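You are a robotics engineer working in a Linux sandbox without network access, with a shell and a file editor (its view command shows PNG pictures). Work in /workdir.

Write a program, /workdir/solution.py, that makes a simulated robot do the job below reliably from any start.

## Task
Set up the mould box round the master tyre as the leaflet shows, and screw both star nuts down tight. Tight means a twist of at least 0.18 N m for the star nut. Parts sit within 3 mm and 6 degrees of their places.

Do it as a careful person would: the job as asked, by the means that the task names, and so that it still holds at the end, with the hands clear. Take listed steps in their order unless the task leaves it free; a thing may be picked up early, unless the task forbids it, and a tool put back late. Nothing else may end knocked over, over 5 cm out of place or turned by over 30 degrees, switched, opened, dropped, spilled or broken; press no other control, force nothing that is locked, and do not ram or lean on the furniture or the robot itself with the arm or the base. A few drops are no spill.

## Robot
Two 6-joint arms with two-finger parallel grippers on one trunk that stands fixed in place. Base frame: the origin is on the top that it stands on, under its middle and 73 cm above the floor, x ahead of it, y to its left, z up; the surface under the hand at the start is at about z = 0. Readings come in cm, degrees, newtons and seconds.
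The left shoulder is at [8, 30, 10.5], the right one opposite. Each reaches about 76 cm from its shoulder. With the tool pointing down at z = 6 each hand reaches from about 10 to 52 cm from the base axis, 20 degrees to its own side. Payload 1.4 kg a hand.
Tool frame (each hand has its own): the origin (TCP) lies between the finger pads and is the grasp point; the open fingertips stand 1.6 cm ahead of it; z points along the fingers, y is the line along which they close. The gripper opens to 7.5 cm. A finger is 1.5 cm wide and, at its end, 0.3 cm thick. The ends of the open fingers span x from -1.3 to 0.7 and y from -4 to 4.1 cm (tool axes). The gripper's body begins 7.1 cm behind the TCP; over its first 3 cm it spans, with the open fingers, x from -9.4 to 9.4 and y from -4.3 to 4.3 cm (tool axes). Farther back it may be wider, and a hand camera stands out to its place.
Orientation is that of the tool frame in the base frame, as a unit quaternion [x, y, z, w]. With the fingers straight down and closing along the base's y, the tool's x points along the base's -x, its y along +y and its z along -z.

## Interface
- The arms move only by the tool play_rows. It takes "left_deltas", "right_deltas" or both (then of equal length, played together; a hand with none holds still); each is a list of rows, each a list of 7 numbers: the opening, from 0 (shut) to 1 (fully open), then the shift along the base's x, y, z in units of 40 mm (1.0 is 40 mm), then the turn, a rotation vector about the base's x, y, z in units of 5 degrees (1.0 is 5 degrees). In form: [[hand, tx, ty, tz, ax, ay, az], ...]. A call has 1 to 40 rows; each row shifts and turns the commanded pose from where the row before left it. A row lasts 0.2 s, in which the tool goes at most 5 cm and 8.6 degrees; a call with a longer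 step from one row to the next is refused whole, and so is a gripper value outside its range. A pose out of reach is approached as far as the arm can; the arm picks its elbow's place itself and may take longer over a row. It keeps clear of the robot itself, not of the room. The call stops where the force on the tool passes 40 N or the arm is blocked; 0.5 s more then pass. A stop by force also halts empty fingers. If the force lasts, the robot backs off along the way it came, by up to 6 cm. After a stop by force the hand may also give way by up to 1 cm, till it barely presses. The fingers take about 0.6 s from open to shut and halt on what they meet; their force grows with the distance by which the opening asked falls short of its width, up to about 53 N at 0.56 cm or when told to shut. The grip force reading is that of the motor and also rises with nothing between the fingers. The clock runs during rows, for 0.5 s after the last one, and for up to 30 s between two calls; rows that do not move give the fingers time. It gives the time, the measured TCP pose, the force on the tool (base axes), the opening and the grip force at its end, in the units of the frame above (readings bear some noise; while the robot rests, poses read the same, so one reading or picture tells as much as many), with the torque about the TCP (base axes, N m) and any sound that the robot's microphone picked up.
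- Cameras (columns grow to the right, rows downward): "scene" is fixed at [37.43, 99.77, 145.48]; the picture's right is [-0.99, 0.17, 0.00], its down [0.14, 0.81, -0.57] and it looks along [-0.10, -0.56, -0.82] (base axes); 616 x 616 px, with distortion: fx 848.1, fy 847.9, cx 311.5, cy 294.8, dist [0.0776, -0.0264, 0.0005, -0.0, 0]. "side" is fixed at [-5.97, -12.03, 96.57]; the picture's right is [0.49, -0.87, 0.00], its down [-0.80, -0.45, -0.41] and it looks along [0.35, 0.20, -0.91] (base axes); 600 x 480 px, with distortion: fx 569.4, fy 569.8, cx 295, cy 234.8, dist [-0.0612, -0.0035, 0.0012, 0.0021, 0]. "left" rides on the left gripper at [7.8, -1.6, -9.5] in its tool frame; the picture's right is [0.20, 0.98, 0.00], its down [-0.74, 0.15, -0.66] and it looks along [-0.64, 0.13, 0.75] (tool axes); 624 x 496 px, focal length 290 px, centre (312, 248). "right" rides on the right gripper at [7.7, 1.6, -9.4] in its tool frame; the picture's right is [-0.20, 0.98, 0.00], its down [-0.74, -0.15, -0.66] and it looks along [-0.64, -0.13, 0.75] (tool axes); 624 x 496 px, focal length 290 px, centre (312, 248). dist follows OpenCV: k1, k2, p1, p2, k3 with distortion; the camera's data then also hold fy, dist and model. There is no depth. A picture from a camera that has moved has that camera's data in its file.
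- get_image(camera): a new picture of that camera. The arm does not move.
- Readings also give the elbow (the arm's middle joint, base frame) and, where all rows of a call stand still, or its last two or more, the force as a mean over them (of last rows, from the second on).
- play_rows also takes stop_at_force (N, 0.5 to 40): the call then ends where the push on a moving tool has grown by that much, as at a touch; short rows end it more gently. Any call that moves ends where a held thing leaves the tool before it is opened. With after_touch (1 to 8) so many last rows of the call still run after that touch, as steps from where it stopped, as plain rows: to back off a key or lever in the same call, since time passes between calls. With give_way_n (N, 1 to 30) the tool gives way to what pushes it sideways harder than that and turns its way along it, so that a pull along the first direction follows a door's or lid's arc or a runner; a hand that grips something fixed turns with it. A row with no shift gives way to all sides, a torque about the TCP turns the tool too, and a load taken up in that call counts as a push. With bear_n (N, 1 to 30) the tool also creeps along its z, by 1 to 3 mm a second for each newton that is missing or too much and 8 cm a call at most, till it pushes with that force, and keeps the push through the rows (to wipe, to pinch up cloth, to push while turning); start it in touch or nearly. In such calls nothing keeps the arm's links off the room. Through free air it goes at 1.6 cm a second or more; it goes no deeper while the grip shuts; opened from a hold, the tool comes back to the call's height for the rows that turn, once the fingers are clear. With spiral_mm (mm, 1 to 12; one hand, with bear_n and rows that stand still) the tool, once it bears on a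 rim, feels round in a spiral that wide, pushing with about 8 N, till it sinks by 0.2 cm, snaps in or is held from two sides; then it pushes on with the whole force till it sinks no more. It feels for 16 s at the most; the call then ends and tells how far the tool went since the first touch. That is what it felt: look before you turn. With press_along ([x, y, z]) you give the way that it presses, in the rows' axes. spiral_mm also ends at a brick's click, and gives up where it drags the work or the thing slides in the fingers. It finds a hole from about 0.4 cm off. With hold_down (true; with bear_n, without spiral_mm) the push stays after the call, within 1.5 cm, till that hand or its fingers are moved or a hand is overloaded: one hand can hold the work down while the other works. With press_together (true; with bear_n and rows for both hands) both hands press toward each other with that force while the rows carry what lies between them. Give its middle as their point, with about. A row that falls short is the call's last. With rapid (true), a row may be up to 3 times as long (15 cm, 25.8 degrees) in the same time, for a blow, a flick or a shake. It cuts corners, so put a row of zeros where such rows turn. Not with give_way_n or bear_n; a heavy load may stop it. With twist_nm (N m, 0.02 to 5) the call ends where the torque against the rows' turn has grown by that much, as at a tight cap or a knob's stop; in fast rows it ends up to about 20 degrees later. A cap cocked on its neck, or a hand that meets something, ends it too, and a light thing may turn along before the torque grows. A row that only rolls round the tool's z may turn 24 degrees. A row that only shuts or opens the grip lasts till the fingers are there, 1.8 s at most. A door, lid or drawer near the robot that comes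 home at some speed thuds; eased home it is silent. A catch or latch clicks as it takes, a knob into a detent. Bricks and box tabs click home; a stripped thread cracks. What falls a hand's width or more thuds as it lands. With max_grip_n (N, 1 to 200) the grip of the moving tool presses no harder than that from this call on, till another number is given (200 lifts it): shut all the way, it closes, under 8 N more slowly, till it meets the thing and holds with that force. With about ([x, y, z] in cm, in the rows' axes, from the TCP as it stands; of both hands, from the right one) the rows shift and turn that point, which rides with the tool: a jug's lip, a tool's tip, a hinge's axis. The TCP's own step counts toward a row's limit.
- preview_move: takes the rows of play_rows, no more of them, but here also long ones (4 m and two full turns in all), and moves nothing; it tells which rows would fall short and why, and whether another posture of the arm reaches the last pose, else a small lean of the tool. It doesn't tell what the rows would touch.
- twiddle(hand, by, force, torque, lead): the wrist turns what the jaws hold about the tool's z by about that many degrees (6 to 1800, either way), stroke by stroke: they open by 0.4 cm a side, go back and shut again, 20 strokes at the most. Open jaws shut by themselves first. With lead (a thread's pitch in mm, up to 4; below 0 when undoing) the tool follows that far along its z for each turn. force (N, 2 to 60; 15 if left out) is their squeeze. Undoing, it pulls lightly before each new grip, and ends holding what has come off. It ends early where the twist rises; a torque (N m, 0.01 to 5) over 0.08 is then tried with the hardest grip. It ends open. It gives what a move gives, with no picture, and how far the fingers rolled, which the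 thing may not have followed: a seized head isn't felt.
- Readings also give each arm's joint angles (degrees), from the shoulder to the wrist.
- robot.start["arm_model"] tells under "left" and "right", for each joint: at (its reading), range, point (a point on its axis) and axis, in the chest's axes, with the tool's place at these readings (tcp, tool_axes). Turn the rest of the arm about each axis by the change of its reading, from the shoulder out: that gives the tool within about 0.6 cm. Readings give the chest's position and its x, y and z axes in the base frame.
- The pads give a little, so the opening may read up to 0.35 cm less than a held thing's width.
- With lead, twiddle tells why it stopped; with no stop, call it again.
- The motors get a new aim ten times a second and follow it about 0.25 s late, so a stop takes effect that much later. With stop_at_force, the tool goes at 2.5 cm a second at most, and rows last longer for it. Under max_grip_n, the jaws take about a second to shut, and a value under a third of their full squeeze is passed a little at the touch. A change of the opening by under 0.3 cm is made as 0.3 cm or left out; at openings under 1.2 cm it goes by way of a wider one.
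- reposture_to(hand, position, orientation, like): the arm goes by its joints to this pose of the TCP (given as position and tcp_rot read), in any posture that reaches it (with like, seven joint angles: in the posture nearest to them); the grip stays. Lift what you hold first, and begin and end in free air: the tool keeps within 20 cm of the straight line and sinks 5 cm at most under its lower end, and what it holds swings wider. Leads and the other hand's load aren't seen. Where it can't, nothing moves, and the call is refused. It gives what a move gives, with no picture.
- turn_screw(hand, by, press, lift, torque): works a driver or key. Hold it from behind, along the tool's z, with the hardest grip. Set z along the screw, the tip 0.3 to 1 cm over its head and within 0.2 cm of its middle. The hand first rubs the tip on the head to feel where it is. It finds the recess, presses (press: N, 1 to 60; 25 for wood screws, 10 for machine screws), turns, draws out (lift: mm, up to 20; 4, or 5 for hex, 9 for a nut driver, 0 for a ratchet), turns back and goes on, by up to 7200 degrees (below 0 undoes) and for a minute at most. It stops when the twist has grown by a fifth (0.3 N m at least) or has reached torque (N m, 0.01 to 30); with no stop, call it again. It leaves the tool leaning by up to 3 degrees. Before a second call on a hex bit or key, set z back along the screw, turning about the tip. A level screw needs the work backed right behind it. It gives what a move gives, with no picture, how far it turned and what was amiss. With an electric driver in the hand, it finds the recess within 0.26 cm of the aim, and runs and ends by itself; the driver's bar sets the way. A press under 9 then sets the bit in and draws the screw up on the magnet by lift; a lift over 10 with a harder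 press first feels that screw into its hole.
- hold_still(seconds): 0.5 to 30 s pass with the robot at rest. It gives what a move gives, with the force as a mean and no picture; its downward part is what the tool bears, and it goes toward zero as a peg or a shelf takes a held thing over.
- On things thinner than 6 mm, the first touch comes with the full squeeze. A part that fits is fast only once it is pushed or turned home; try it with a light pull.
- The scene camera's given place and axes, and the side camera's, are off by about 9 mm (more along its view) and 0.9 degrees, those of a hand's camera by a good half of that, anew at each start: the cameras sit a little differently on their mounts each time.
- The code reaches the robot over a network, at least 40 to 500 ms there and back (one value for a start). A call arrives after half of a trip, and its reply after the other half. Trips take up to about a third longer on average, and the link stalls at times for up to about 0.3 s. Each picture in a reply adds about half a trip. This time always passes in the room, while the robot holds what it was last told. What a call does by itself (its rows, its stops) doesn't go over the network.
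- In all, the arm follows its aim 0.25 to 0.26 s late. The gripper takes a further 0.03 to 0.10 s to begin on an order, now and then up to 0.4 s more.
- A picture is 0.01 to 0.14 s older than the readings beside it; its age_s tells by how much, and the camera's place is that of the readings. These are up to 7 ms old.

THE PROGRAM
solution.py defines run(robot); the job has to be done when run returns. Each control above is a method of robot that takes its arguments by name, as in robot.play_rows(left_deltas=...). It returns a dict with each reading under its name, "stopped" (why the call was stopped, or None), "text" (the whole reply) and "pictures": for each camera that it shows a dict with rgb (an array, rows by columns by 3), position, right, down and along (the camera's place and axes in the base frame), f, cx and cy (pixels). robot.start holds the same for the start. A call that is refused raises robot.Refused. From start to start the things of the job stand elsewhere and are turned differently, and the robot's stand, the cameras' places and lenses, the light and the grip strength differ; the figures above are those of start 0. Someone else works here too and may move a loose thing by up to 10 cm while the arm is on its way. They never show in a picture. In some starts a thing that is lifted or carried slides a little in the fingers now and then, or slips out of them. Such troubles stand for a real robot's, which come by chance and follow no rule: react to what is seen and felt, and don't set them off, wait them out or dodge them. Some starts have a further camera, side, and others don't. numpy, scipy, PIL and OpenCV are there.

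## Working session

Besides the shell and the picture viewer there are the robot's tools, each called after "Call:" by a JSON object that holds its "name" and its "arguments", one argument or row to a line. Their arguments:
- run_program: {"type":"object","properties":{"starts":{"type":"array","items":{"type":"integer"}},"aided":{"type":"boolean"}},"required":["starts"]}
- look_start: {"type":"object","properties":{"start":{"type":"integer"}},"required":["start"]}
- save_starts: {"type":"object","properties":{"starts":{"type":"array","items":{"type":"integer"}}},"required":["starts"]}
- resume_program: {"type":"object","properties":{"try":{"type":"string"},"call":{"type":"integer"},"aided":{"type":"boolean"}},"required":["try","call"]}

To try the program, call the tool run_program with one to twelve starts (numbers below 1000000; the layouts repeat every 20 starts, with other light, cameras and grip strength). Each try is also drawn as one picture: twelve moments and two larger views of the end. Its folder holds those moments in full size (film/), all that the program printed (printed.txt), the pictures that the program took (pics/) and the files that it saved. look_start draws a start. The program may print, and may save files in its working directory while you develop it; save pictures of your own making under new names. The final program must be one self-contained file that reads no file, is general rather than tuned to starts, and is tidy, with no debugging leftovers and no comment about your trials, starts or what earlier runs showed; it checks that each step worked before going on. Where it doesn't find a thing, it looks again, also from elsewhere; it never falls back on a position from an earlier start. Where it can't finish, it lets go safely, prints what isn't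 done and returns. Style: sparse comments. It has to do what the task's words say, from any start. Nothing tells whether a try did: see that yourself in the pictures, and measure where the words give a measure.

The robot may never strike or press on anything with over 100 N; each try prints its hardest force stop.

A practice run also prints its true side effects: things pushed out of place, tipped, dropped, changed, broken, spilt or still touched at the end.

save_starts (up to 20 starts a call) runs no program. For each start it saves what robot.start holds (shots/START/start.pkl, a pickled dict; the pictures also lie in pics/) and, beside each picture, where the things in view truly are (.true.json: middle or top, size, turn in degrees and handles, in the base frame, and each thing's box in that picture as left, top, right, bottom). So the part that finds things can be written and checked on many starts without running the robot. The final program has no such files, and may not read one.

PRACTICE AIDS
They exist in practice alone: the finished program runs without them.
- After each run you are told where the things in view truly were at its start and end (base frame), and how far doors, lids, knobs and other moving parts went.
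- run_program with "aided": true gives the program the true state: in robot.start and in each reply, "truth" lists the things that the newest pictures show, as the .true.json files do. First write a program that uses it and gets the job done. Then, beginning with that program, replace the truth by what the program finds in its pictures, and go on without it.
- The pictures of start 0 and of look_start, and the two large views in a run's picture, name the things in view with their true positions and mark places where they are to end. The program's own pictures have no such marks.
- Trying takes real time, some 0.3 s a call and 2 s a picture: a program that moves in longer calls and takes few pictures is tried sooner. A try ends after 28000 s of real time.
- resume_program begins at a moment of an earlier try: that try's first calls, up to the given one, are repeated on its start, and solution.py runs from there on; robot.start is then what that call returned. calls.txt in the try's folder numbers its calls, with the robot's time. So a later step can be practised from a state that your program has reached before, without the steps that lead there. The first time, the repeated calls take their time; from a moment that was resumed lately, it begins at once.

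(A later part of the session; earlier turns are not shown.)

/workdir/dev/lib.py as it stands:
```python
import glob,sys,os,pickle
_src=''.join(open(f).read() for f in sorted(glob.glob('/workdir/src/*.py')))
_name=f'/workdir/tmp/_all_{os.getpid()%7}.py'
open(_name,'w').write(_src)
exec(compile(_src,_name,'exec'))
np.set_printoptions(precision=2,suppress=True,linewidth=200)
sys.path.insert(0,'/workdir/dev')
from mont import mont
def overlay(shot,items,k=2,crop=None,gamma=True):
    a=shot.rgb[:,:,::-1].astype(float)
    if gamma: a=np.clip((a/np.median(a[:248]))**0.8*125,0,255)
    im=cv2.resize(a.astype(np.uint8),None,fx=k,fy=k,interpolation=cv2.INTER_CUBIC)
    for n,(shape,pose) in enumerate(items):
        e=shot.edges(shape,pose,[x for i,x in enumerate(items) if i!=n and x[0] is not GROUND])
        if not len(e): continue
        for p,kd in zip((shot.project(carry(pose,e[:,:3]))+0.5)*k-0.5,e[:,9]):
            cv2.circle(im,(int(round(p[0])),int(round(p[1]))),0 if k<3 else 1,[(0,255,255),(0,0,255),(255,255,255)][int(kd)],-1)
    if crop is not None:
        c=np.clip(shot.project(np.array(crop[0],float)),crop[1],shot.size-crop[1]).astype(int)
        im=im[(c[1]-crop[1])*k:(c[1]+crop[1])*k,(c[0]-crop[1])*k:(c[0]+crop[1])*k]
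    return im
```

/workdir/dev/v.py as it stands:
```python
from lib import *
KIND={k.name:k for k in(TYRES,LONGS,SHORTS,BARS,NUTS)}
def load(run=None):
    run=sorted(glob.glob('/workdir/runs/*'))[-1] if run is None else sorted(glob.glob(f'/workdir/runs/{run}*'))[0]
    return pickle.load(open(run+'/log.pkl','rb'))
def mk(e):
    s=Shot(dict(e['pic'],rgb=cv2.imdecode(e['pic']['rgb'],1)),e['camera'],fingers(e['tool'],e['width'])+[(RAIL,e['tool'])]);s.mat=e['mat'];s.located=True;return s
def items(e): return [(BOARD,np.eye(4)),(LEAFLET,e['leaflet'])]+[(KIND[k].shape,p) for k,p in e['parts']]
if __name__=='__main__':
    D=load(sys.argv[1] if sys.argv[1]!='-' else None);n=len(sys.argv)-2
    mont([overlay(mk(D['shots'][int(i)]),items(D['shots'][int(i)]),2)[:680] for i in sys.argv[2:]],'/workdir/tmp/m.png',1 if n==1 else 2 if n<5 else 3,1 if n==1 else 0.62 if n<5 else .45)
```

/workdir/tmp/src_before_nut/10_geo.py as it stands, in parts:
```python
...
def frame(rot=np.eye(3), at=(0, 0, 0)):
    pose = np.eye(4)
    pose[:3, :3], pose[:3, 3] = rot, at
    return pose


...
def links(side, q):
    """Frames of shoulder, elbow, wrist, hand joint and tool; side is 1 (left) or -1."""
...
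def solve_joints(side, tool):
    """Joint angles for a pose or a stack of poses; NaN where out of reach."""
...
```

```bash
cd /workdir/dev; cat > st.py <<'EOF'
from v import *
def jac(side,q):
    t=links(side,q)[-1];J=[]
    for e in np.eye(6):
        u=links(side,q+0.01*e)[-1]
        J.append(np.r_[(u-t)[:3,3]/100,Rotation.from_matrix(u[:3,:3]@t[:3,:3].T).as_rotvec()]/np.radians(.01))
    return np.array(J).T
def series(run,h):
    D=load(run);side=1 if h=='left' else -1;cmd=None;out=[]
    for k,ar,r in D['log']:
        if k!='play_rows': continue
        rd=frame(Rotation.from_quat(r[h+'_tcp_rot']).as_matrix(),r[h+'_position'])
        if cmd is None: cmd=rd.copy();continue
        if h+'_deltas' not in ar: continue
        for row in ar[h+'_deltas']:
            cmd=frame(Rotation.from_rotvec(np.array(row[4:])*5,degrees=True).as_matrix()@cmd[:3,:3],cmd[:3,3]+np.array(row[1:4])*4)
        if r['stopped']: cmd=rd.copy();out.append(None);continue
        q=solve_joints(side,rd);w=np.r_[r[h+'_force'],r[h+'_wrist_torque']]
        out.append((solve_joints(side,cmd)-q,-jac(side,q).T@w,len(ar[h+'_deltas']),r[h+'_gripper_width'],cmd[:3,3]-rd[:3,3],w,q))
    return out
if __name__=='__main__':
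  for run in ('027_start6','027_start14','027_start17'):
    for h in('left','right'):
        s=series(run,h);X=[];Y=[]
        for a,b in zip(s,s[1:]):
            if a and b and b[2]<=2 and abs(a[3]-b[3])<.1: X.append(b[0]-a[0]);Y.append(b[1]-a[1])
        X,Y=np.array(X),np.array(Y)
        print(run,h,len(X),'K Nm/deg',np.round((X*Y).sum(0)/(X*X).sum(0),3).tolist(),'corr',np.array([np.corrcoef(X[:,i],Y[:,i])[0,1] for i in range(6)]),'sd lag',X.std(0))
  s=series('027_start6','left')
  for x in s[-62:-28]:
      if x: print(x[2],x[0],x[1],x[4],x[5])
EOF
python st.py | cut -c1-200
```

```text
027_start6 left 399 K Nm/deg [-0.234, 0.656, 1.265, -0.24, 0.104, 0.151] corr [-0.08  0.23  0.35 -0.1   0.12  0.48] sd lag [0.11 0.25 0.4  0.4  0.17 0.54]
027_start6 right 107 K Nm/deg [-1.276, 1.055, 0.826, -0.044, 0.062, -0.064] corr [-0.25  0.23  0.18 -0.01  0.06 -0.05] sd lag [0.1  0.17 0.32 0.29 0.14 0.13]
027_start14 left 167 K Nm/deg [-0.23, 0.264, 0.745, -0.115, -0.016, 0.086] corr [-0.07  0.14  0.19 -0.03 -0.01  0.25] sd lag [0.11 0.29 0.37 0.35 0.14 0.52]
027_start14 right 216 K Nm/deg [-0.532, 0.384, 1.094, -0.494, 0.012, 0.198] corr [-0.13  0.17  0.31 -0.19  0.01  0.52] sd lag [0.1  0.35 0.45 0.46 0.19 0.51]
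027_start17 left 173 K Nm/deg [-0.362, 0.328, 1.211, -0.355, 0.169, 0.092] corr [-0.09  0.16  0.38 -0.17  0.17  0.34] sd lag [0.11 0.23 0.34 0.33 0.16 0.48]
027_start17 right 209 K Nm/deg [-0.846, 0.595, 1.539, -0.465, 0.181, 0.099] corr [-0.25  0.21  0.42 -0.18  0.24  0.29] sd lag [0.12 0.27 0.42 0.42 0.2  0.51]
1 [ 0.3   1.02  1.4  -1.09  0.79 -1.8 ] [ 0.05  1.65  2.06  0.07 -0.01 -0.1 ] [-0.04  0.16 -1.08] [ 3.2  -1.3   7.6   0.01  0.66  0.2 ]
1 [ 0.3   1.03  1.34 -1.08  0.81 -1.53] [-0.09  1.27  0.62 -0.99  0.15 -0.35] [-0.04  0.15 -1.06] [-1.4  -0.8   6.5   0.06  0.65  0.26]
1 [ 0.29  0.79  1.63 -1.26  0.79 -1.95] [ 0.09  2.43  2.41  0.38 -0.11 -0.11] [-0.05  0.17 -1.06] [ 1.6  -0.7   7.9  -0.17 -0.03  0.18]
1 [ 0.27  0.81  1.59 -1.24  0.7  -1.56] [ 1.13  0.96  0.03 -1.14 -0.02 -0.35] [-0.08  0.14 -1.05] [-1.5   3.2   4.9  -0.37  0.63  0.27]
1 [ 0.29  0.71  1.73 -1.31  0.72 -1.86] [ 0.48  1.38  1.54 -0.12 -0.07 -0.1 ] [-0.09  0.14 -1.06] [ 2.3   0.4   6.4  -0.15  0.62  0.18]
1 [ 0.25  0.83  1.6  -1.18  0.68 -1.91] [-0.14  1.32  1.95  0.22  0.05 -0.12] [-0.08  0.15 -1.07] [ 3.2  -2.1   6.5   0.08  0.64  0.25]
1 [ 0.23  0.93  1.52 -1.13  0.76 -1.85] [ 0.19  1.35  1.95  0.15 -0.03 -0.08] [-0.06  0.17 -1.08] [ 3.5  -1.    6.8  -0.02  0.74  0.22]
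1 [ 0.27  0.8   1.65 -1.28  0.73 -1.64] [-0.03  0.64  1.09  0.1   0.06 -0.22] [-0.09  0.13 -1.08] [ 2.   -1.6   3.7   0.1   0.47  0.3 ]
1 [ 0.16  0.83  1.59 -1.22  0.65 -1.73] [ 0.14  1.35  1.81  0.08 -0.1  -0.11] [-0.07  0.16 -1.07] [ 2.8  -1.    6.6   0.07  0.64  0.22]
1 [ 0.22  0.99  1.43 -1.16  0.74 -1.33] [-0.18  1.07  0.87 -0.62  0.08 -0.25] [-0.06  0.14 -1.08] [-0.3  -1.3   5.9   0.16  0.65  0.24]
1 [ 0.16  0.69  1.75 -1.31  0.7  -1.61] [ 0.05  2.12  3.38  0.82  0.02 -0.01] [-0.11  0.18 -1.06] [ 6.   -2.3   9.5  -0.1   0.84  0.27]
1 [ 0.12  0.93  1.48 -1.1   0.6  -1.61] [ 0.14  1.52  2.28  0.21 -0.15 -0.06] [-0.09  0.16 -1.08] [ 3.9  -1.3   7.8   0.12  0.83  0.22]
1 [ 0.18  0.62  1.77 -1.37  0.59 -1.49] [-0.11  1.35  1.79  0.03 -0.03 -0.12] [-0.13  0.12 -1.05] [ 2.2  -1.7   6.7   0.14  0.64  0.23]
1 [ 0.22  0.86  1.49 -1.13  0.5  -1.46] [ 0.05  0.69  0.39 -0.69  0.21 -0.31] [-0.12  0.06 -1.06] [-0.8  -0.5   4.4  -0.02  0.65  0.27]
1 [ 0.13  0.8   1.55 -1.19  0.37 -1.47] [-0.2   1.12  1.39 -0.24  0.2  -0.25] [-0.13  0.07 -1.07] [ 1.2  -2.    6.3   0.08  0.78  0.32]
1 [-0.18  0.71  1.61 -1.19  0.23 -1.75] [-0.05  1.86  3.27  0.82 -0.07 -0.03] [-0.11  0.19 -1.05] [ 5.9  -2.7   9.    0.09  0.88  0.3 ]
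1 [-0.04  0.47  1.81 -1.35  0.28 -1.79] [-0.1   1.48  1.68  0.    0.04 -0.14] [-0.15  0.14 -1.02] [ 1.1  -1.3   6.5   0.01  0.48  0.21]
1 [-0.27  0.39  1.87 -1.44  0.06 -1.79] [-0.05  1.23  0.94 -0.47  0.13 -0.31] [-0.13  0.19 -1.02] [-0.9  -0.9   5.7   0.02  0.47  0.3 ]
1 [-0.17  0.89  1.34 -0.95  0.08 -1.82] [-0.17  1.5   2.36  0.33 -0.11 -0.06] [-0.12  0.12 -1.05] [ 3.4  -2.2   7.6   0.24  0.74  0.23]
1 [-0.17  0.6   1.58 -1.07 -0.06 -2.19] [-0.22  2.02  3.5   0.97 -0.07 -0.03] [-0.17  0.08 -1.01] [ 5.7  -3.2   9.3   0.15  0.78  0.3 ]
2 [-0.29 -0.19  0.02  0.3  -0.16  0.07] [-0.23 -0.27  0.24  0.   -0.09  0.11] [-0.1   0.16  0.07] [ 1.7  -1.1   0.7   0.3   0.41 -0.03]
1 [-0.1  -0.29  0.1  -0.17  0.    0.22] [-0.09 -0.47 -0.7  -0.25  0.11 -0.01] [0.03 0.05 0.11] [-1.1   0.1  -1.7  -0.01 -0.04 -0.03]
24 [-0.29  0.25 -0.5   0.39 -0.01 -0.2 ] [ 0.56  0.42  1.76  1.24 -0.22 -0.08] [0.09 0.15 0.09] [ 5.7   0.7   1.5   0.04  0.05 -0.08]
1 [-0.25  0.65 -0.93  0.58 -0.   -0.36] [-0.46 -0.37 -0.72 -0.38  0.14  0.08] [0.19 0.12 0.07] [-1.8  -0.9  -1.2   0.    0.01 -0.05]
1 [-0.17  0.84 -1.17  0.79  0.   -0.43] [-0.16 -0.39 -1.46 -1.02 -0.09  0.2 ] [0.19 0.09 0.07] [-4.4   0.7  -1.3   0.02 -0.02 -0.04]
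1 [-0.06  0.31 -0.48  0.22 -0.02 -0.32] [-0.03  0.09  0.03  0.06  0.11 -0.05] [0.11 0.03 0.04] [-0.3  -0.2  -0.1  -0.09 -0.11  0.05]
1 [-0.12  1.26  1.08 -1.83  0.11 -2.89] [ 0.01  1.47  1.7  -0.1  -0.12 -0.51] [ 0.1   0.23 -1.15] [ 2.4  -1.8   6.9   0.67  0.45  0.37]
1 [-0.16  1.6   0.72 -1.51  0.46 -2.89] [ 0.01  1.91  3.11  0.63 -0.05 -0.56] [ 0.15  0.36 -1.19] [ 6.7  -2.6   9.2   0.74  0.7   0.27]
1 [-0.11  1.59  0.65 -1.5   0.88 -3.16] [-0.91  1.94  2.07 -0.03  0.32 -0.44] [ 0.19  0.47 -1.18] [ 2.   -4.3   8.1   0.67  0.32  0.22]
1 [-0.29  1.67  0.48 -1.43  0.89 -3.58] [-0.8   1.19  1.14 -0.45  0.19 -0.44] [ 0.26  0.59 -1.15] [ 0.9  -3.8   6.2   0.7   0.51  0.26]
1 [-0.38  1.6   0.49 -1.43  1.41 -3.45] [-0.86  0.93  0.01 -1.27  0.14 -0.37] [ 0.31  0.78 -1.16] [-2.7  -3.1   5.3   0.7   0.47  0.29]
1 [-0.21  1.55  0.49 -1.65  1.4  -5.43] [-0.32  0.67 -0.54 -1.18  0.06 -0.76] [ 0.32  0.81 -1.15] [-4.4  -2.4   2.9   0.56  0.04  0.76]
2 [-0.68  0.45 -0.52  0.32 -0.02 -0.27] [-1.08 -0.1  -1.01 -1.   -0.16  0.16] [ 0.18  0.35 -0.01] [-3.9  -2.    0.3   0.62  0.05 -0.16]
1 [-0.33  0.37 -0.49  0.36 -0.02 -0.27] [-0.52 -0.2  -0.31 -0.09  0.22 -0.  ] [0.1  0.17 0.02] [-0.9  -1.4  -0.8   0.   -0.04 -0.03]
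```

```bash
cd /workdir/dev; cat > st2.py <<'EOF'
from st import *
E=[]
for run in ('027_start6','027_start14','027_start17','027_start11','025_start5','025_start7','025_start13'):
    for h in('left','right'):
        s=series(run,h);ep=[]
        for x in s+[None]:
            if x and x[2]==1 and 2.2<x[3]<2.6 and x[4][2]<-.7: ep.append(x)
            else:
                if len(ep)>8:
                    X,Y,W=(np.mean([e[i] for e in ep],0) for i in(0,1,5));E.append((X,Y));print(run[4:],h,len(ep),X,Y,W)
                ep=[]
X,Y=np.array(E).transpose(1,0,2)
print((X*Y).sum(0)/(X*X).sum(0),[np.polyfit(X[:,i],Y[:,i],1).round(2).tolist() for i in range(6)])
EOF
python st2.py | cut -c1-200
```

```text
start6 left 14 [ 0.21  0.94  1.2  -1.08  0.47 -1.33] [ 0.23  1.67  1.17 -0.2   0.01 -0.13] [0.37 0.22 5.41 0.07 0.3  0.08]
start6 left 10 [ 0.04  1.34  0.84 -1.3   0.49 -1.66] [-0.17  1.72  1.93  0.1   0.08 -0.21] [ 2.55 -2.98  7.16  0.6   0.6   0.16]
start6 left 38 [ 0.13  0.91  1.45 -1.2   0.45 -1.88] [ 0.02  1.65  1.73 -0.01 -0.05 -0.18] [ 1.62 -1.07  6.74  0.08  0.36  0.22]
start14 left 27 [-0.    0.3   2.19 -1.36  0.31 -2.31] [-0.04  1.98  1.66  0.16 -0.02 -0.23] [ 0.09 -0.99  5.89 -0.05  0.03  0.25]
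start14 left 16 [ 0.23  0.81  1.5  -1.63  0.8  -2.76] [-0.09  1.21  0.4  -0.67  0.04 -0.32] [-1.77 -0.28  4.3   0.31  0.08  0.31]
start14 right 24 [-0.18  1.58  0.53 -0.85 -0.27  1.12] [-0.06  1.7   0.97 -0.28 -0.2   0.27] [-0.48 -0.74  5.   -0.31  0.    0.14]
start17 left 43 [ 0.57  1.59  0.84 -1.36  0.52 -2.75] [ 0.37  1.7   1.19 -0.48 -0.09 -0.21] [-0.1   0.59  6.68  0.21  0.18  0.24]
start17 right 30 [ 0.04  1.31  0.33 -0.94 -0.65  2.32] [ 0.38  1.78  1.49  0.14 -0.02  0.14] [ 2.02  0.24  5.34 -0.07  0.21  0.16]
start11 left 37 [-0.02  1.08  1.19 -1.58  0.27 -1.99] [-0.1   1.66  1.19 -0.35  0.05 -0.24] [-0.34 -0.87  6.09  0.27  0.25  0.22]
start11 right 17 [ 0.1   1.25  0.52 -1.01 -0.21  1.02] [ 0.02  1.84  1.62  0.12 -0.06  0.11] [ 1.85  1.36  6.01 -0.44  0.33  0.12]
start5 left 62 [ 0.28  1.46  1.67 -2.33 -0.02 -0.49] [-0.08  1.76  1.39 -0.13 -0.06 -0.04] [ 0.28 -0.71  5.99  0.14  0.2   0.08]
start5 left 62 [-0.05  1.91  1.59 -1.38  2.48 -3.75] [-0.75  2.06  1.87 -0.02  0.37 -0.56] [-0.84 -3.87  7.43  0.35  0.29  0.57]
start7 left 39 [-0.33  3.15 -1.28 -0.1   0.81 -1.43] [ 0.02  1.89  1.41 -0.18  0.06 -0.14] [ 0.26 -0.37  6.3   0.15  0.3   0.08]
start7 left 39 [-0.29  2.69 -0.77 -0.82  0.02 -3.38] [ 0.05  1.62  1.16 -0.25 -0.01 -0.41] [-0.26 -0.95  5.58  0.33  0.2   0.39]
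start7 left 35 [ 0.29  2.81 -0.75 -0.35  0.64 -3.1 ] [ 0.28  1.65  1.28 -0.19 -0.   -0.45] [ 0.12 -0.53  5.82  0.13  0.05  0.43]
start7 left 30 [-0.17  2.98 -0.81 -0.5   0.05 -3.07] [ 0.28  1.97  1.62  0.07  0.06 -0.46] [ 0.49 -0.9   6.14  0.16  0.14  0.44]
start13 left 47 [ 0.1   1.67  1.08 -1.93  0.34 -0.62] [-0.16  2.16  1.86  0.15 -0.03 -0.04] [ 0.65 -1.15  6.7   0.02  0.06  0.07]
start13 left 62 [ 0.45  1.77  0.6  -1.63  0.55 -1.47] [-0.05  1.71  1.19 -0.14 -0.01 -0.18] [-0.55 -0.5   5.28  0.06  0.    0.2 ]
start13 left 16 [ 1.13  2.16  0.03 -1.85  1.16 -3.27] [ 0.32  1.44  0.69 -0.68  0.04 -0.5 ] [-1.02 -0.    5.46  0.33  0.23  0.5 ]
start13 left 29 [ 1.    2.24  0.01 -1.24  0.98 -2.53] [ 0.51  1.5   0.95 -0.39  0.03 -0.49] [-0.08  0.14  5.3   0.21  0.19  0.48]
start13 right 36 [-0.18  1.45  1.01 -1.26  0.53  3.71] [-0.4   1.77  0.64 -0.58 -0.08  0.65] [-1.64 -2.13  4.96 -0.19 -0.04  0.55]
[0.35 0.87 0.7  0.14 0.09 0.13] [[0.38, -0.03], [0.03, 1.69], [0.05, 1.28], [0.09, -0.07], [0.13, -0.05], [0.14, 0.03]]
```

```bash
cd /workdir; wc -l src/*.py; cat src/70_job.py
```

```text
  142 src/10_geo.py
  114 src/20_shapes.py
  118 src/25_models.py
  201 src/30_vision.py
  245 src/35_parts.py
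  275 src/40_arm.py
  107 src/50_plan.py
  222 src/60_bench.py
  389 src/70_job.py
 1813 total
# ---------------------------------------------------------------- the job

GRIP, HARD_GRIP = 30, 50
PILOT, THREAD, PITCH = 0.7, 0.6, 0.1
RUN_DOWN = 360 * THREAD / PITCH
SNUG, TIGHT = 0.25, 0.5
RETRIES = [(0, 0), (0, 0), (0.14, 0), (-0.14, 0), (0, 0.13), (0, -0.13)]


class Job(Bench):

    def __init__(self, robot):
        super().__init__(robot)
        wall, groove = shift(z=GROOVE_FLOOR) @ UPRIGHT, PLATE_TOP - GROOVE_FLOOR
        self.stages = [
            [Seat(TYRES, shift(z=COLLAR_TOP + 0.85), (PIN_TOP - COLLAR_TOP,))],
            [Seat(LONGS, shift(x) @ wall @ turn('z', 90), (groove,)) for x in (GROOVE_X, -GROOVE_X)],
            [Seat(SHORTS, shift(y=y) @ wall, (WALL_HEIGHT, groove)) for y in (GROOVE_Y, -GROOVE_Y)],
            [Seat(BARS, wall @ UPRIGHT @ turn('z', 90), (STUD_TOP - GROOVE_FLOOR - WALL_HEIGHT,))],
            [Seat(NUTS, shift(0, y, STUD_TOP + 0.8 - PILOT), (PILOT,), (0, 20, 40)) for y in (STUD_Y, -STUD_Y)]]
        self.seats = sum(self.stages, [])
        self.inspected, self.leaning = set(), []

    # Taking and placing

    def gape(self, arm, tool, width, choices):
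        """The widest opening round a part that leaves the fingers about as much room as the narrowest."""
        things = [thing for thing in self.around() if gap([thing], [(FINGERS[1], tool)], 0.1) > 0 or thing[0] is self.board]
        rooms = [finger_room(arm, tool, width + gape, things) for gape in choices]
        return width + max(gape for gape, room in zip(choices, rooms) if room >= min(0.45, rooms[0] - 0.05))

    def reach_round(self, arm, part, grasp):
        """Brings the open fingers round a lying part; tells whether it still lay as planned."""
        planned = part.pose
        tool = planned @ grasp.pose
        arm.opening = min(self.gape(arm, tool, grasp.width, (LEAST_GAPE, 1.1, 1.5, 2.0)), FULL_OPENING)
        for height in (4.2, 2.2):
            above = shift(*height * way_out(tool)) @ tool
            self.go(arm, above) if height > 4 else arm.slide(above)
            if not self.locate(part, self.look(arm)):
                part.lose()
                raise Trouble(f'the {part.kind.name} is not where it was')
            tool = part.pose @ grasp.pose
            if apart(planned, part.pose)[0] > 0.7 or apart(planned, part.pose)[1] > 10:
                return False
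        arm.close_in(shift(*1.5 * way_out(tool)) @ tool, up=way_out(tool), within=0.15, stride=0.5)
        arm.close_in(tool, up=way_out(tool), within=0.1, stride=0.45)
        return True

    def withdraw(self, arm, opening):
        arm.slide(arm.tool, free=False)
        arm.set_opening(opening)
        arm.slide(shift(*3.5 * way_out(arm.tool)) @ arm.tool, 0.6, free=False)

    def take(self, part, move):
        arm, grasp, part.pose = move.arm, move.grasp, move.start
        part.failures.append((arm, part.pose @ grasp.pose))
        if not self.reach_round(arm, part, grasp):
            part.failures.pop()
            return
        opening = arm.opening
        arm.set_opening(0, max_grip_n=GRIP)
        if abs(arm.width + 0.05 - grasp.width) > 0.35:
            self.withdraw(arm, opening)
            part.lose()
            raise Trouble(f'the fingers missed the {part.kind.name}')
        part.grasp, part.taken_at, part.unseen, part.doubtful = grasp, arm.tool, 0, False
        part.in_hand = part.clamped(inv(arm.tool) @ part.pose)
        arm.load, arm.grip_width = part, arm.width
        part.failures.pop()
        arm.slide(shift(z=3.3) @ arm.tool, 0.6, free=False)
        self.check_hold(arm)

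    def push(self, arm, pose, depth, gain):
        """Lowers the held part toward a pose until it is that high above it, or blocked; gives its height."""
        part = arm.load
        tool, foot = pose @ inv(part.in_hand), carry(inv(pose @ inv(part.in_hand)), self.foot(part, pose))
        for _ in range(40):
            height = (arm.tool - tool)[2, 3]
            if height < depth or (arm.tool - arm.aimed)[2, 3] > 0.55:
                break
            arm.steer(tool, foot, -UP * np.clip(0.5 * (height - depth), 0.18, 0.4), gain)
        return height

    @staticmethod
    def foot(part, pose):
        return np.r_[pose[:2, 3], carry(pose, part.shape.corners)[:, 2].min()]

    def enter(self, arm, pose, gate):
        """Leads the held part into a guide; tells whether it went in."""
        part = arm.load
        for ahead, aside in RETRIES:
            self.check_hold(arm)
            sight = unit((arm.tool @ arm.eye)[:3, 2] * (1, 1, 0))
            aim = shift(*ahead * sight + aside * np.cross(UP, sight)) @ pose
            tool = aim @ inv(part.in_hand)
            arm.close_in(shift(z=gate + 0.3) @ tool, carry(inv(tool), self.foot(part, aim)))
            if self.push(arm, aim, gate - 0.35, 0.6) < gate - 0.3:
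                return True
            arm.slide(shift(z=gate + 0.9) @ tool, 0.4, free=False)
        return False

    def place(self, move):
        arm, seat, pose, part = move.arm, move.seat, move.end, move.arm.load
        part.failures.append((arm, pose @ inv(part.in_hand)))
        top = max((0, *seat.gates))
        self.go(arm, shift(z=top + 1.8) @ pose @ inv(part.in_hand))
        if part.kind.name in SLOTS:
            self.post_watcher(arm, pose)
        self.check_hold(arm)
        if apart(move.grasp.pose, inv(part.in_hand))[0] > 0.3 or apart(move.grasp.pose, inv(part.in_hand))[1] > 4:
            part.failures.pop()
            return
        arm.slide(shift(z=top + 0.9) @ pose @ inv(part.in_hand), 0.5)
        for gate in seat.gates:
            if self.push(arm, pose, gate + 0.9, 0.6) > gate + 1.1 or not self.enter(arm, pose, gate):
                break
        if self.push(arm, pose, -0.3, 0.4) > 0.3:
            arm.slide(shift(z=top + 1.5) @ pose @ inv(part.in_hand), 0.4, free=False)
            part.doubtful = part.kind.name not in SLOTS
            raise Trouble(f'the {part.kind.name} does not go into its place')
        self.let_go(arm)
        part.failures = []
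        if seat in self.seats:
            seat.part, part.pose, seat.turned, seat.twist = part, pose, 0.0, 0.0
            self.inspected.clear()
        else:
            part.pose = levelled(part.kind, part.pose)

    def let_go(self, arm):
        part = arm.load
        opening = self.gape(arm, arm.tool, arm.grip_width + 0.05, (LEAST_GAPE, 1.1, 1.5))
        part.pose, part.in_hand, arm.load = arm.tool @ part.in_hand, None, None
        self.withdraw(arm, opening)

    def put_back(self, arm):
        """Returns a held part to where it was taken, to be looked at afresh."""
        part = arm.load
        self.go(arm, shift(z=4.5) @ part.taken_at)
        self.push(arm, part.taken_at @ part.in_hand, -0.3, 0.5)
        self.let_go(arm)
        part.lose()

    def fill(self, seat):
        """Makes the next move toward filling a seat."""
        spare = [part for part in self.parts if part.kind is seat.kind and all(part is not other.part for other in self.seats)]
        part = min(spare, key=lambda part: (part.in_hand is None, part.pose is None, len(part.failures)))
        holder = next((arm for arm in self.arms if arm.load is part), None)
        if holder and part.doubtful:
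            return self.put_back(holder)
        if part.pose is None:
            self.find(part)
        move = Planner(self.arms, part, self.obstacles(part)).first_move(seat, lambda: self.stopovers(part))
        if move is None:
            part.doubtful = True
            if not holder:
                part.lose()
            raise Trouble(f'no way to move the {part.kind.name}')
        return self.place(move) if holder else self.take(part, move)

    # Checking

    def track_plate(self, shots):
        """Lets the seats follow the base plate; tells whether it has moved."""
        plate = self.measure_plate(shots)
        far, angle = apart(self.plate, plate)
        if far < 0.12 and angle < 0.6:
            return False
        for seat in self.seats:
            seat.move(plate @ inv(self.plate))
        self.plate, self.board = plate, make_board(plate)
        return True

    def inspect(self):
        """Looks from two sides whether the parts placed so far sit well."""
        shots = []
        while sum(shot.located for shot in shots) < 2:
            shot = self.observe(carry(self.plate, (0, 0, GROOVE_FLOOR + WALL_HEIGHT)), 10, shots)
            if shot is None or len(shots) > 7:
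                raise Trouble('the box could not be inspected')
            shots.append(shot)
            if len(shots) > 1 and self.track_plate(shots[-2:]):
                for shot in shots:
                    shot.located = False
        shots = [shot for shot in shots if shot.located]
        filled = [seat for seat in self.seats if seat.part]
        self.inspected.update(filled)
        self.leaning = []
        for seat in filled:
            if filled[-1].kind not in (BARS, NUTS) or seat.kind is filled[-1].kind:
                self.judge(seat, shots)

    def judge(self, seat, shots):
        """Empties a seat whose part is not in it, and notes a wall that leans."""
        part, nut = seat.part, seat.kind is NUTS
        guess, spin = (part.pose, 15) if nut else (seat.pose, 0.4)
        doubts = (0.07, 0.07, 0.07, 0.4, 0.4, spin), (0.3, 0.3, 0.4, 5, 5, 2 + spin)
        fit = refit(part.shape, [guess] * 2, shift(*self.foot(part, guess)), doubts, shots, self.around(part))
        far, angle = (np.linalg.norm((fit.pose - seat.pose)[:2, 3]), 0) if nut else seat.miss(fit.pose)
        high = fit.pose[2, 3] - seat.pose[2, 3]
        if credit(fit) < 0.35:
            seat.part = None
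            part.lose()
        elif far > (0.45 if seat.turned < 360 else 2) or angle > 9 or high > (0.45 if nut else 0.25):
            seat.part, part.pose = None, fit.pose
        elif nut:
            self.note_nut(seat, fit.pose)
            if seat.twist >= TIGHT and high > 0.3 - THREAD:
                seat.twist = 0.0
                raise Trouble('a nut has stuck above the bar')
        elif seat.kind.name in SLOTS:
            part.pose = fit.pose
            self.leaning += [seat] * bool(angle > 2.5)

    def straighten(self, seat):
        """Sets a leaning wall upright by closing the fingers round its top."""
        part = seat.part
        self.leaning.remove(seat)
        self.inspected.clear()
        part.pose = seat.pose
        move = Planner(self.arms, part, self.obstacles(part)).first_move(seat)
        if move is None:
            return
        arm, tool = move.arm, move.start @ move.grasp.pose
        arm.opening = opening = self.gape(arm, tool, move.grasp.width, (1.4, 1.8))
        self.go(arm, shift(z=2.5) @ tool)
        self.look(arm)
        arm.close_in(shift(z=1.7) @ tool, within=0.15, stride=0.5)
        arm.close_in(tool, within=0.07, stride=0.45)
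        arm.set_opening(move.grasp.width + 0.1)
        self.withdraw(arm, opening)

    # Screwing

    def plan_strokes(self, seat):
        """The arm, the grasp and the falling angles of the longest stroke round a nut."""
        angles, things, options = np.arange(360, -361, -5), self.obstacles(seat.part), []
        for arm, lean in itertools.product(self.arms, (0, 10, 20)):
            grasp = pinches([(0, 0.3, 0)], [lean], 2.42, turn('z', 90))[0]
            tools = np.array([shift(*seat.pose[:3, 3] - THREAD * UP) @ turn('z', angle) @ grasp.pose for angle in angles])
            usable = np.minimum(arm.room(tools), arm.room(shift(z=3) @ tools)) > 4
            for i in np.flatnonzero(usable[:72]):
                usable[i] = usable[i + 72] = gap([(PALMS[arm.side], tools[i])], things, 1.5) > 1 and arm.fits(tools[i], 1)
            runs = [angles[list(run)] for fine, run in itertools.groupby(range(len(angles)), usable.__getitem__) if fine]
            options += [(min(np.ptp(run), 200) - 3 * lean + arm.room(tools)[np.isin(angles, run)].mean(), arm, grasp, run)
                        for run in runs if np.ptp(run) >= 90]
        if not options:
            raise Trouble('no arm can turn the nut')
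        return max(options, key=lambda option: option[0])[1:]

    @staticmethod
    def note_nut(seat, pose):
        """Takes over a nut's place and gives its angle; its height follows from the turns."""
        angle = np.degrees(np.arctan2(pose[1, 0], pose[0, 0]))
        seat.part.pose = shift(*pose[:2, 3], seat.pose[2, 3] - THREAD * min(seat.turned / RUN_DOWN, 1)) @ turn('z', angle)
        return angle

    def measure_nut(self, arm, seat):
        part = seat.part
        for _ in range(2):
            fit = Fit(NUT, part.pose, part.pose, spread(0.15, 0.15, 0.03, 0.3, 0.3, 15), [self.look(arm)], self.around(part))
            if credit(fit.solve(600)) > 0.4:
                return self.note_nut(seat, fit.pose)
        raise Trouble('the nut on the stud was not seen')

    def tighten(self, arm, tool_at, angle, last, twist):
        """Turns on in small steps, pressing the box to the mat, until the wrist bears the twist or the box turns along."""
        strained, high = 0, 0
        while angle > last:
            angle = max(last, angle - (3 if arm.torque[2] > 0.15 else 6))
            stopped = arm.play([arm.reading_for(tool_at(angle, -1.3))], twist_nm=twist + 0.25)
            high = high + 1 if arm.torque[2] > twist else 0
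            if high > 1 or arm.torque[2] > twist + 0.1 or stopped:
                return arm.torque[2] > 0.8 * twist
            strained += arm.torque[2] > SNUG + 0.05
            if strained > 4:
                strained = 0
                if apart(self.plate, self.measure_plate([arm.picture()]))[1] > 5:
                    return True
        return False

    def screw(self, seat, travel, twist):
        """Turns a nut down stroke by stroke, until it has gone that many degrees or bears the twist."""
        arm, grasp, angles = self.plan_strokes(seat)
        part, opening = seat.part, grasp.width + 1.8

        def tool_at(angle, rise=0.0):
            return shift(*part.pose[:3, 3] + rise * UP) @ turn('z', angle) @ grasp.pose

        def roll(first, last, rise=0.0):
            return [arm.reading_for(tool_at(angle, rise)) for angle in np.linspace(first, last, int(abs(last - first) / 8) + 2)]

        arm.opening, here, free = opening, angles[0] - 30, RUN_DOWN - 120
        self.inspected.clear()
        self.go(arm, tool_at(here, 2.5))
        self.measure_nut(arm, seat)
        arm.close_in(tool_at(here), within=0.2, stride=0.6)
        while seat.turned < travel and seat.twist < twist:
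            first = angles[0] - (angles[0] - self.measure_nut(arm, seat)) % 60
            last = max(angles[-1], first - 200)
            slow = np.clip(first - (free - seat.turned), last, first)
            arm.follow(roll(here, first))
            arm.close_in(tool_at(first), within=0.1)
            arm.set_opening(0, max_grip_n=HARD_GRIP if slow > last else GRIP)
            if not 2.1 < arm.width < 2.8:
                raise Trouble('the fingers missed the nut')
            if slow < first and arm.play(roll(first, slow, -0.1), twist_nm=0.3):
                free = min(free, seat.turned) if arm.torque[2] > SNUG else free
            elif slow > last and self.tighten(arm, tool_at, slow, last, twist):
                seat.twist = twist
            middle = (first + last) / 2
            here = middle + offset(inv(tool_at(middle)) @ arm.tool)[3:] @ grasp.pose[2, :3]
            seat.turned += max(first - here, 10)
            part.pose = part.pose @ turn('z', here - first)
            arm.slide(arm.tool, free=False)
            arm.set_opening(opening)
        self.withdraw(arm, opening)

    # The order of work

    def next_step(self):
        """The next thing to do, or None when there is none."""
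        if not self.surveyed:
            return self.survey
        if self.leaning:
            return lambda: self.straighten(self.leaning[0])
        unchecked = any(seat.part and seat not in self.inspected for seat in self.seats)
        for stage in self.stages:
            empty = [seat for seat in stage if not seat.part]
            if empty:
                return self.inspect if unchecked and len(empty) == len(stage) else lambda: self.fill(empty[0])
        if unchecked:
            return self.inspect
        # The nuts go down in turn, so that the bar stays level.
        one, other = self.stages[-1]
        for seat, share, twist in ((one, 0.45, SNUG), (other, 1.5, SNUG), (one, 1.5, TIGHT), (other, 1.6, TIGHT)):
            if seat.turned < share * RUN_DOWN and seat.twist < twist:
                return lambda: self.screw(seat, share * RUN_DOWN, twist)
        return None

    def get_clear(self, arm):
        """Frees a hand that a failed step has left among the things."""
        if not arm.load and arm.width > arm.opening + 0.3:
            arm.slide(arm.tool, free=False)
            arm.set_opening(arm.width + 1)
        if gap(arm.body(), self.around() + [(GROUND, STILL)]) < 1:
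            arm.slide(shift(*3 * way_out(arm.tool)) @ arm.tool, 0.5, free=False)

    def put_down(self, arm):
        """Sets a held part on a free spot, or else on what lies below it."""
        part, seats = arm.load, self.stopovers(arm.load)
        move = seats and Planner(self.arms, part, self.obstacles(part)).first_move(seats[0], lambda: seats[1:])
        if move:
            self.attempt(self.place, move)
        if arm.load:
            self.push(arm, levelled(part.kind, shift(z=-arm.tool[2, 3]) @ arm.tool @ part.in_hand), 0, 0.4)
            self.let_go(arm)

    def attempt(self, step, *arguments):
        try:
            step(*arguments)
        except (Trouble, self.robot.Refused) as trouble:
            print('Trouble:', trouble)
            return False
        return True

    def work(self):
        troubles = 0
        for _ in range(150):
            step = self.next_step()
            if step is None or troubles > 20:
                break
            if not self.attempt(step):
                troubles += 1
                for arm in self.arms:
                    self.attempt(self.get_clear, arm)
        for arm in self.arms:
            if arm.load:
                self.attempt(self.put_down, arm)
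        for arm in self.arms:
            self.attempt(self.park, arm)
        undone = [f'a {seat.kind.name} is not in place' for seat in self.seats if not seat.part]
        undone += ['a nut is not tight' for seat in self.stages[-1] if seat.twist < TIGHT]
        undone += ['the box has not passed its last check'] * (not undone and self.next_step() is not None)
        print('Not done: ' + '; '.join(undone) if undone else 'The box is built and both nuts are tight.')


def run(robot):
    Job(robot).work()
```

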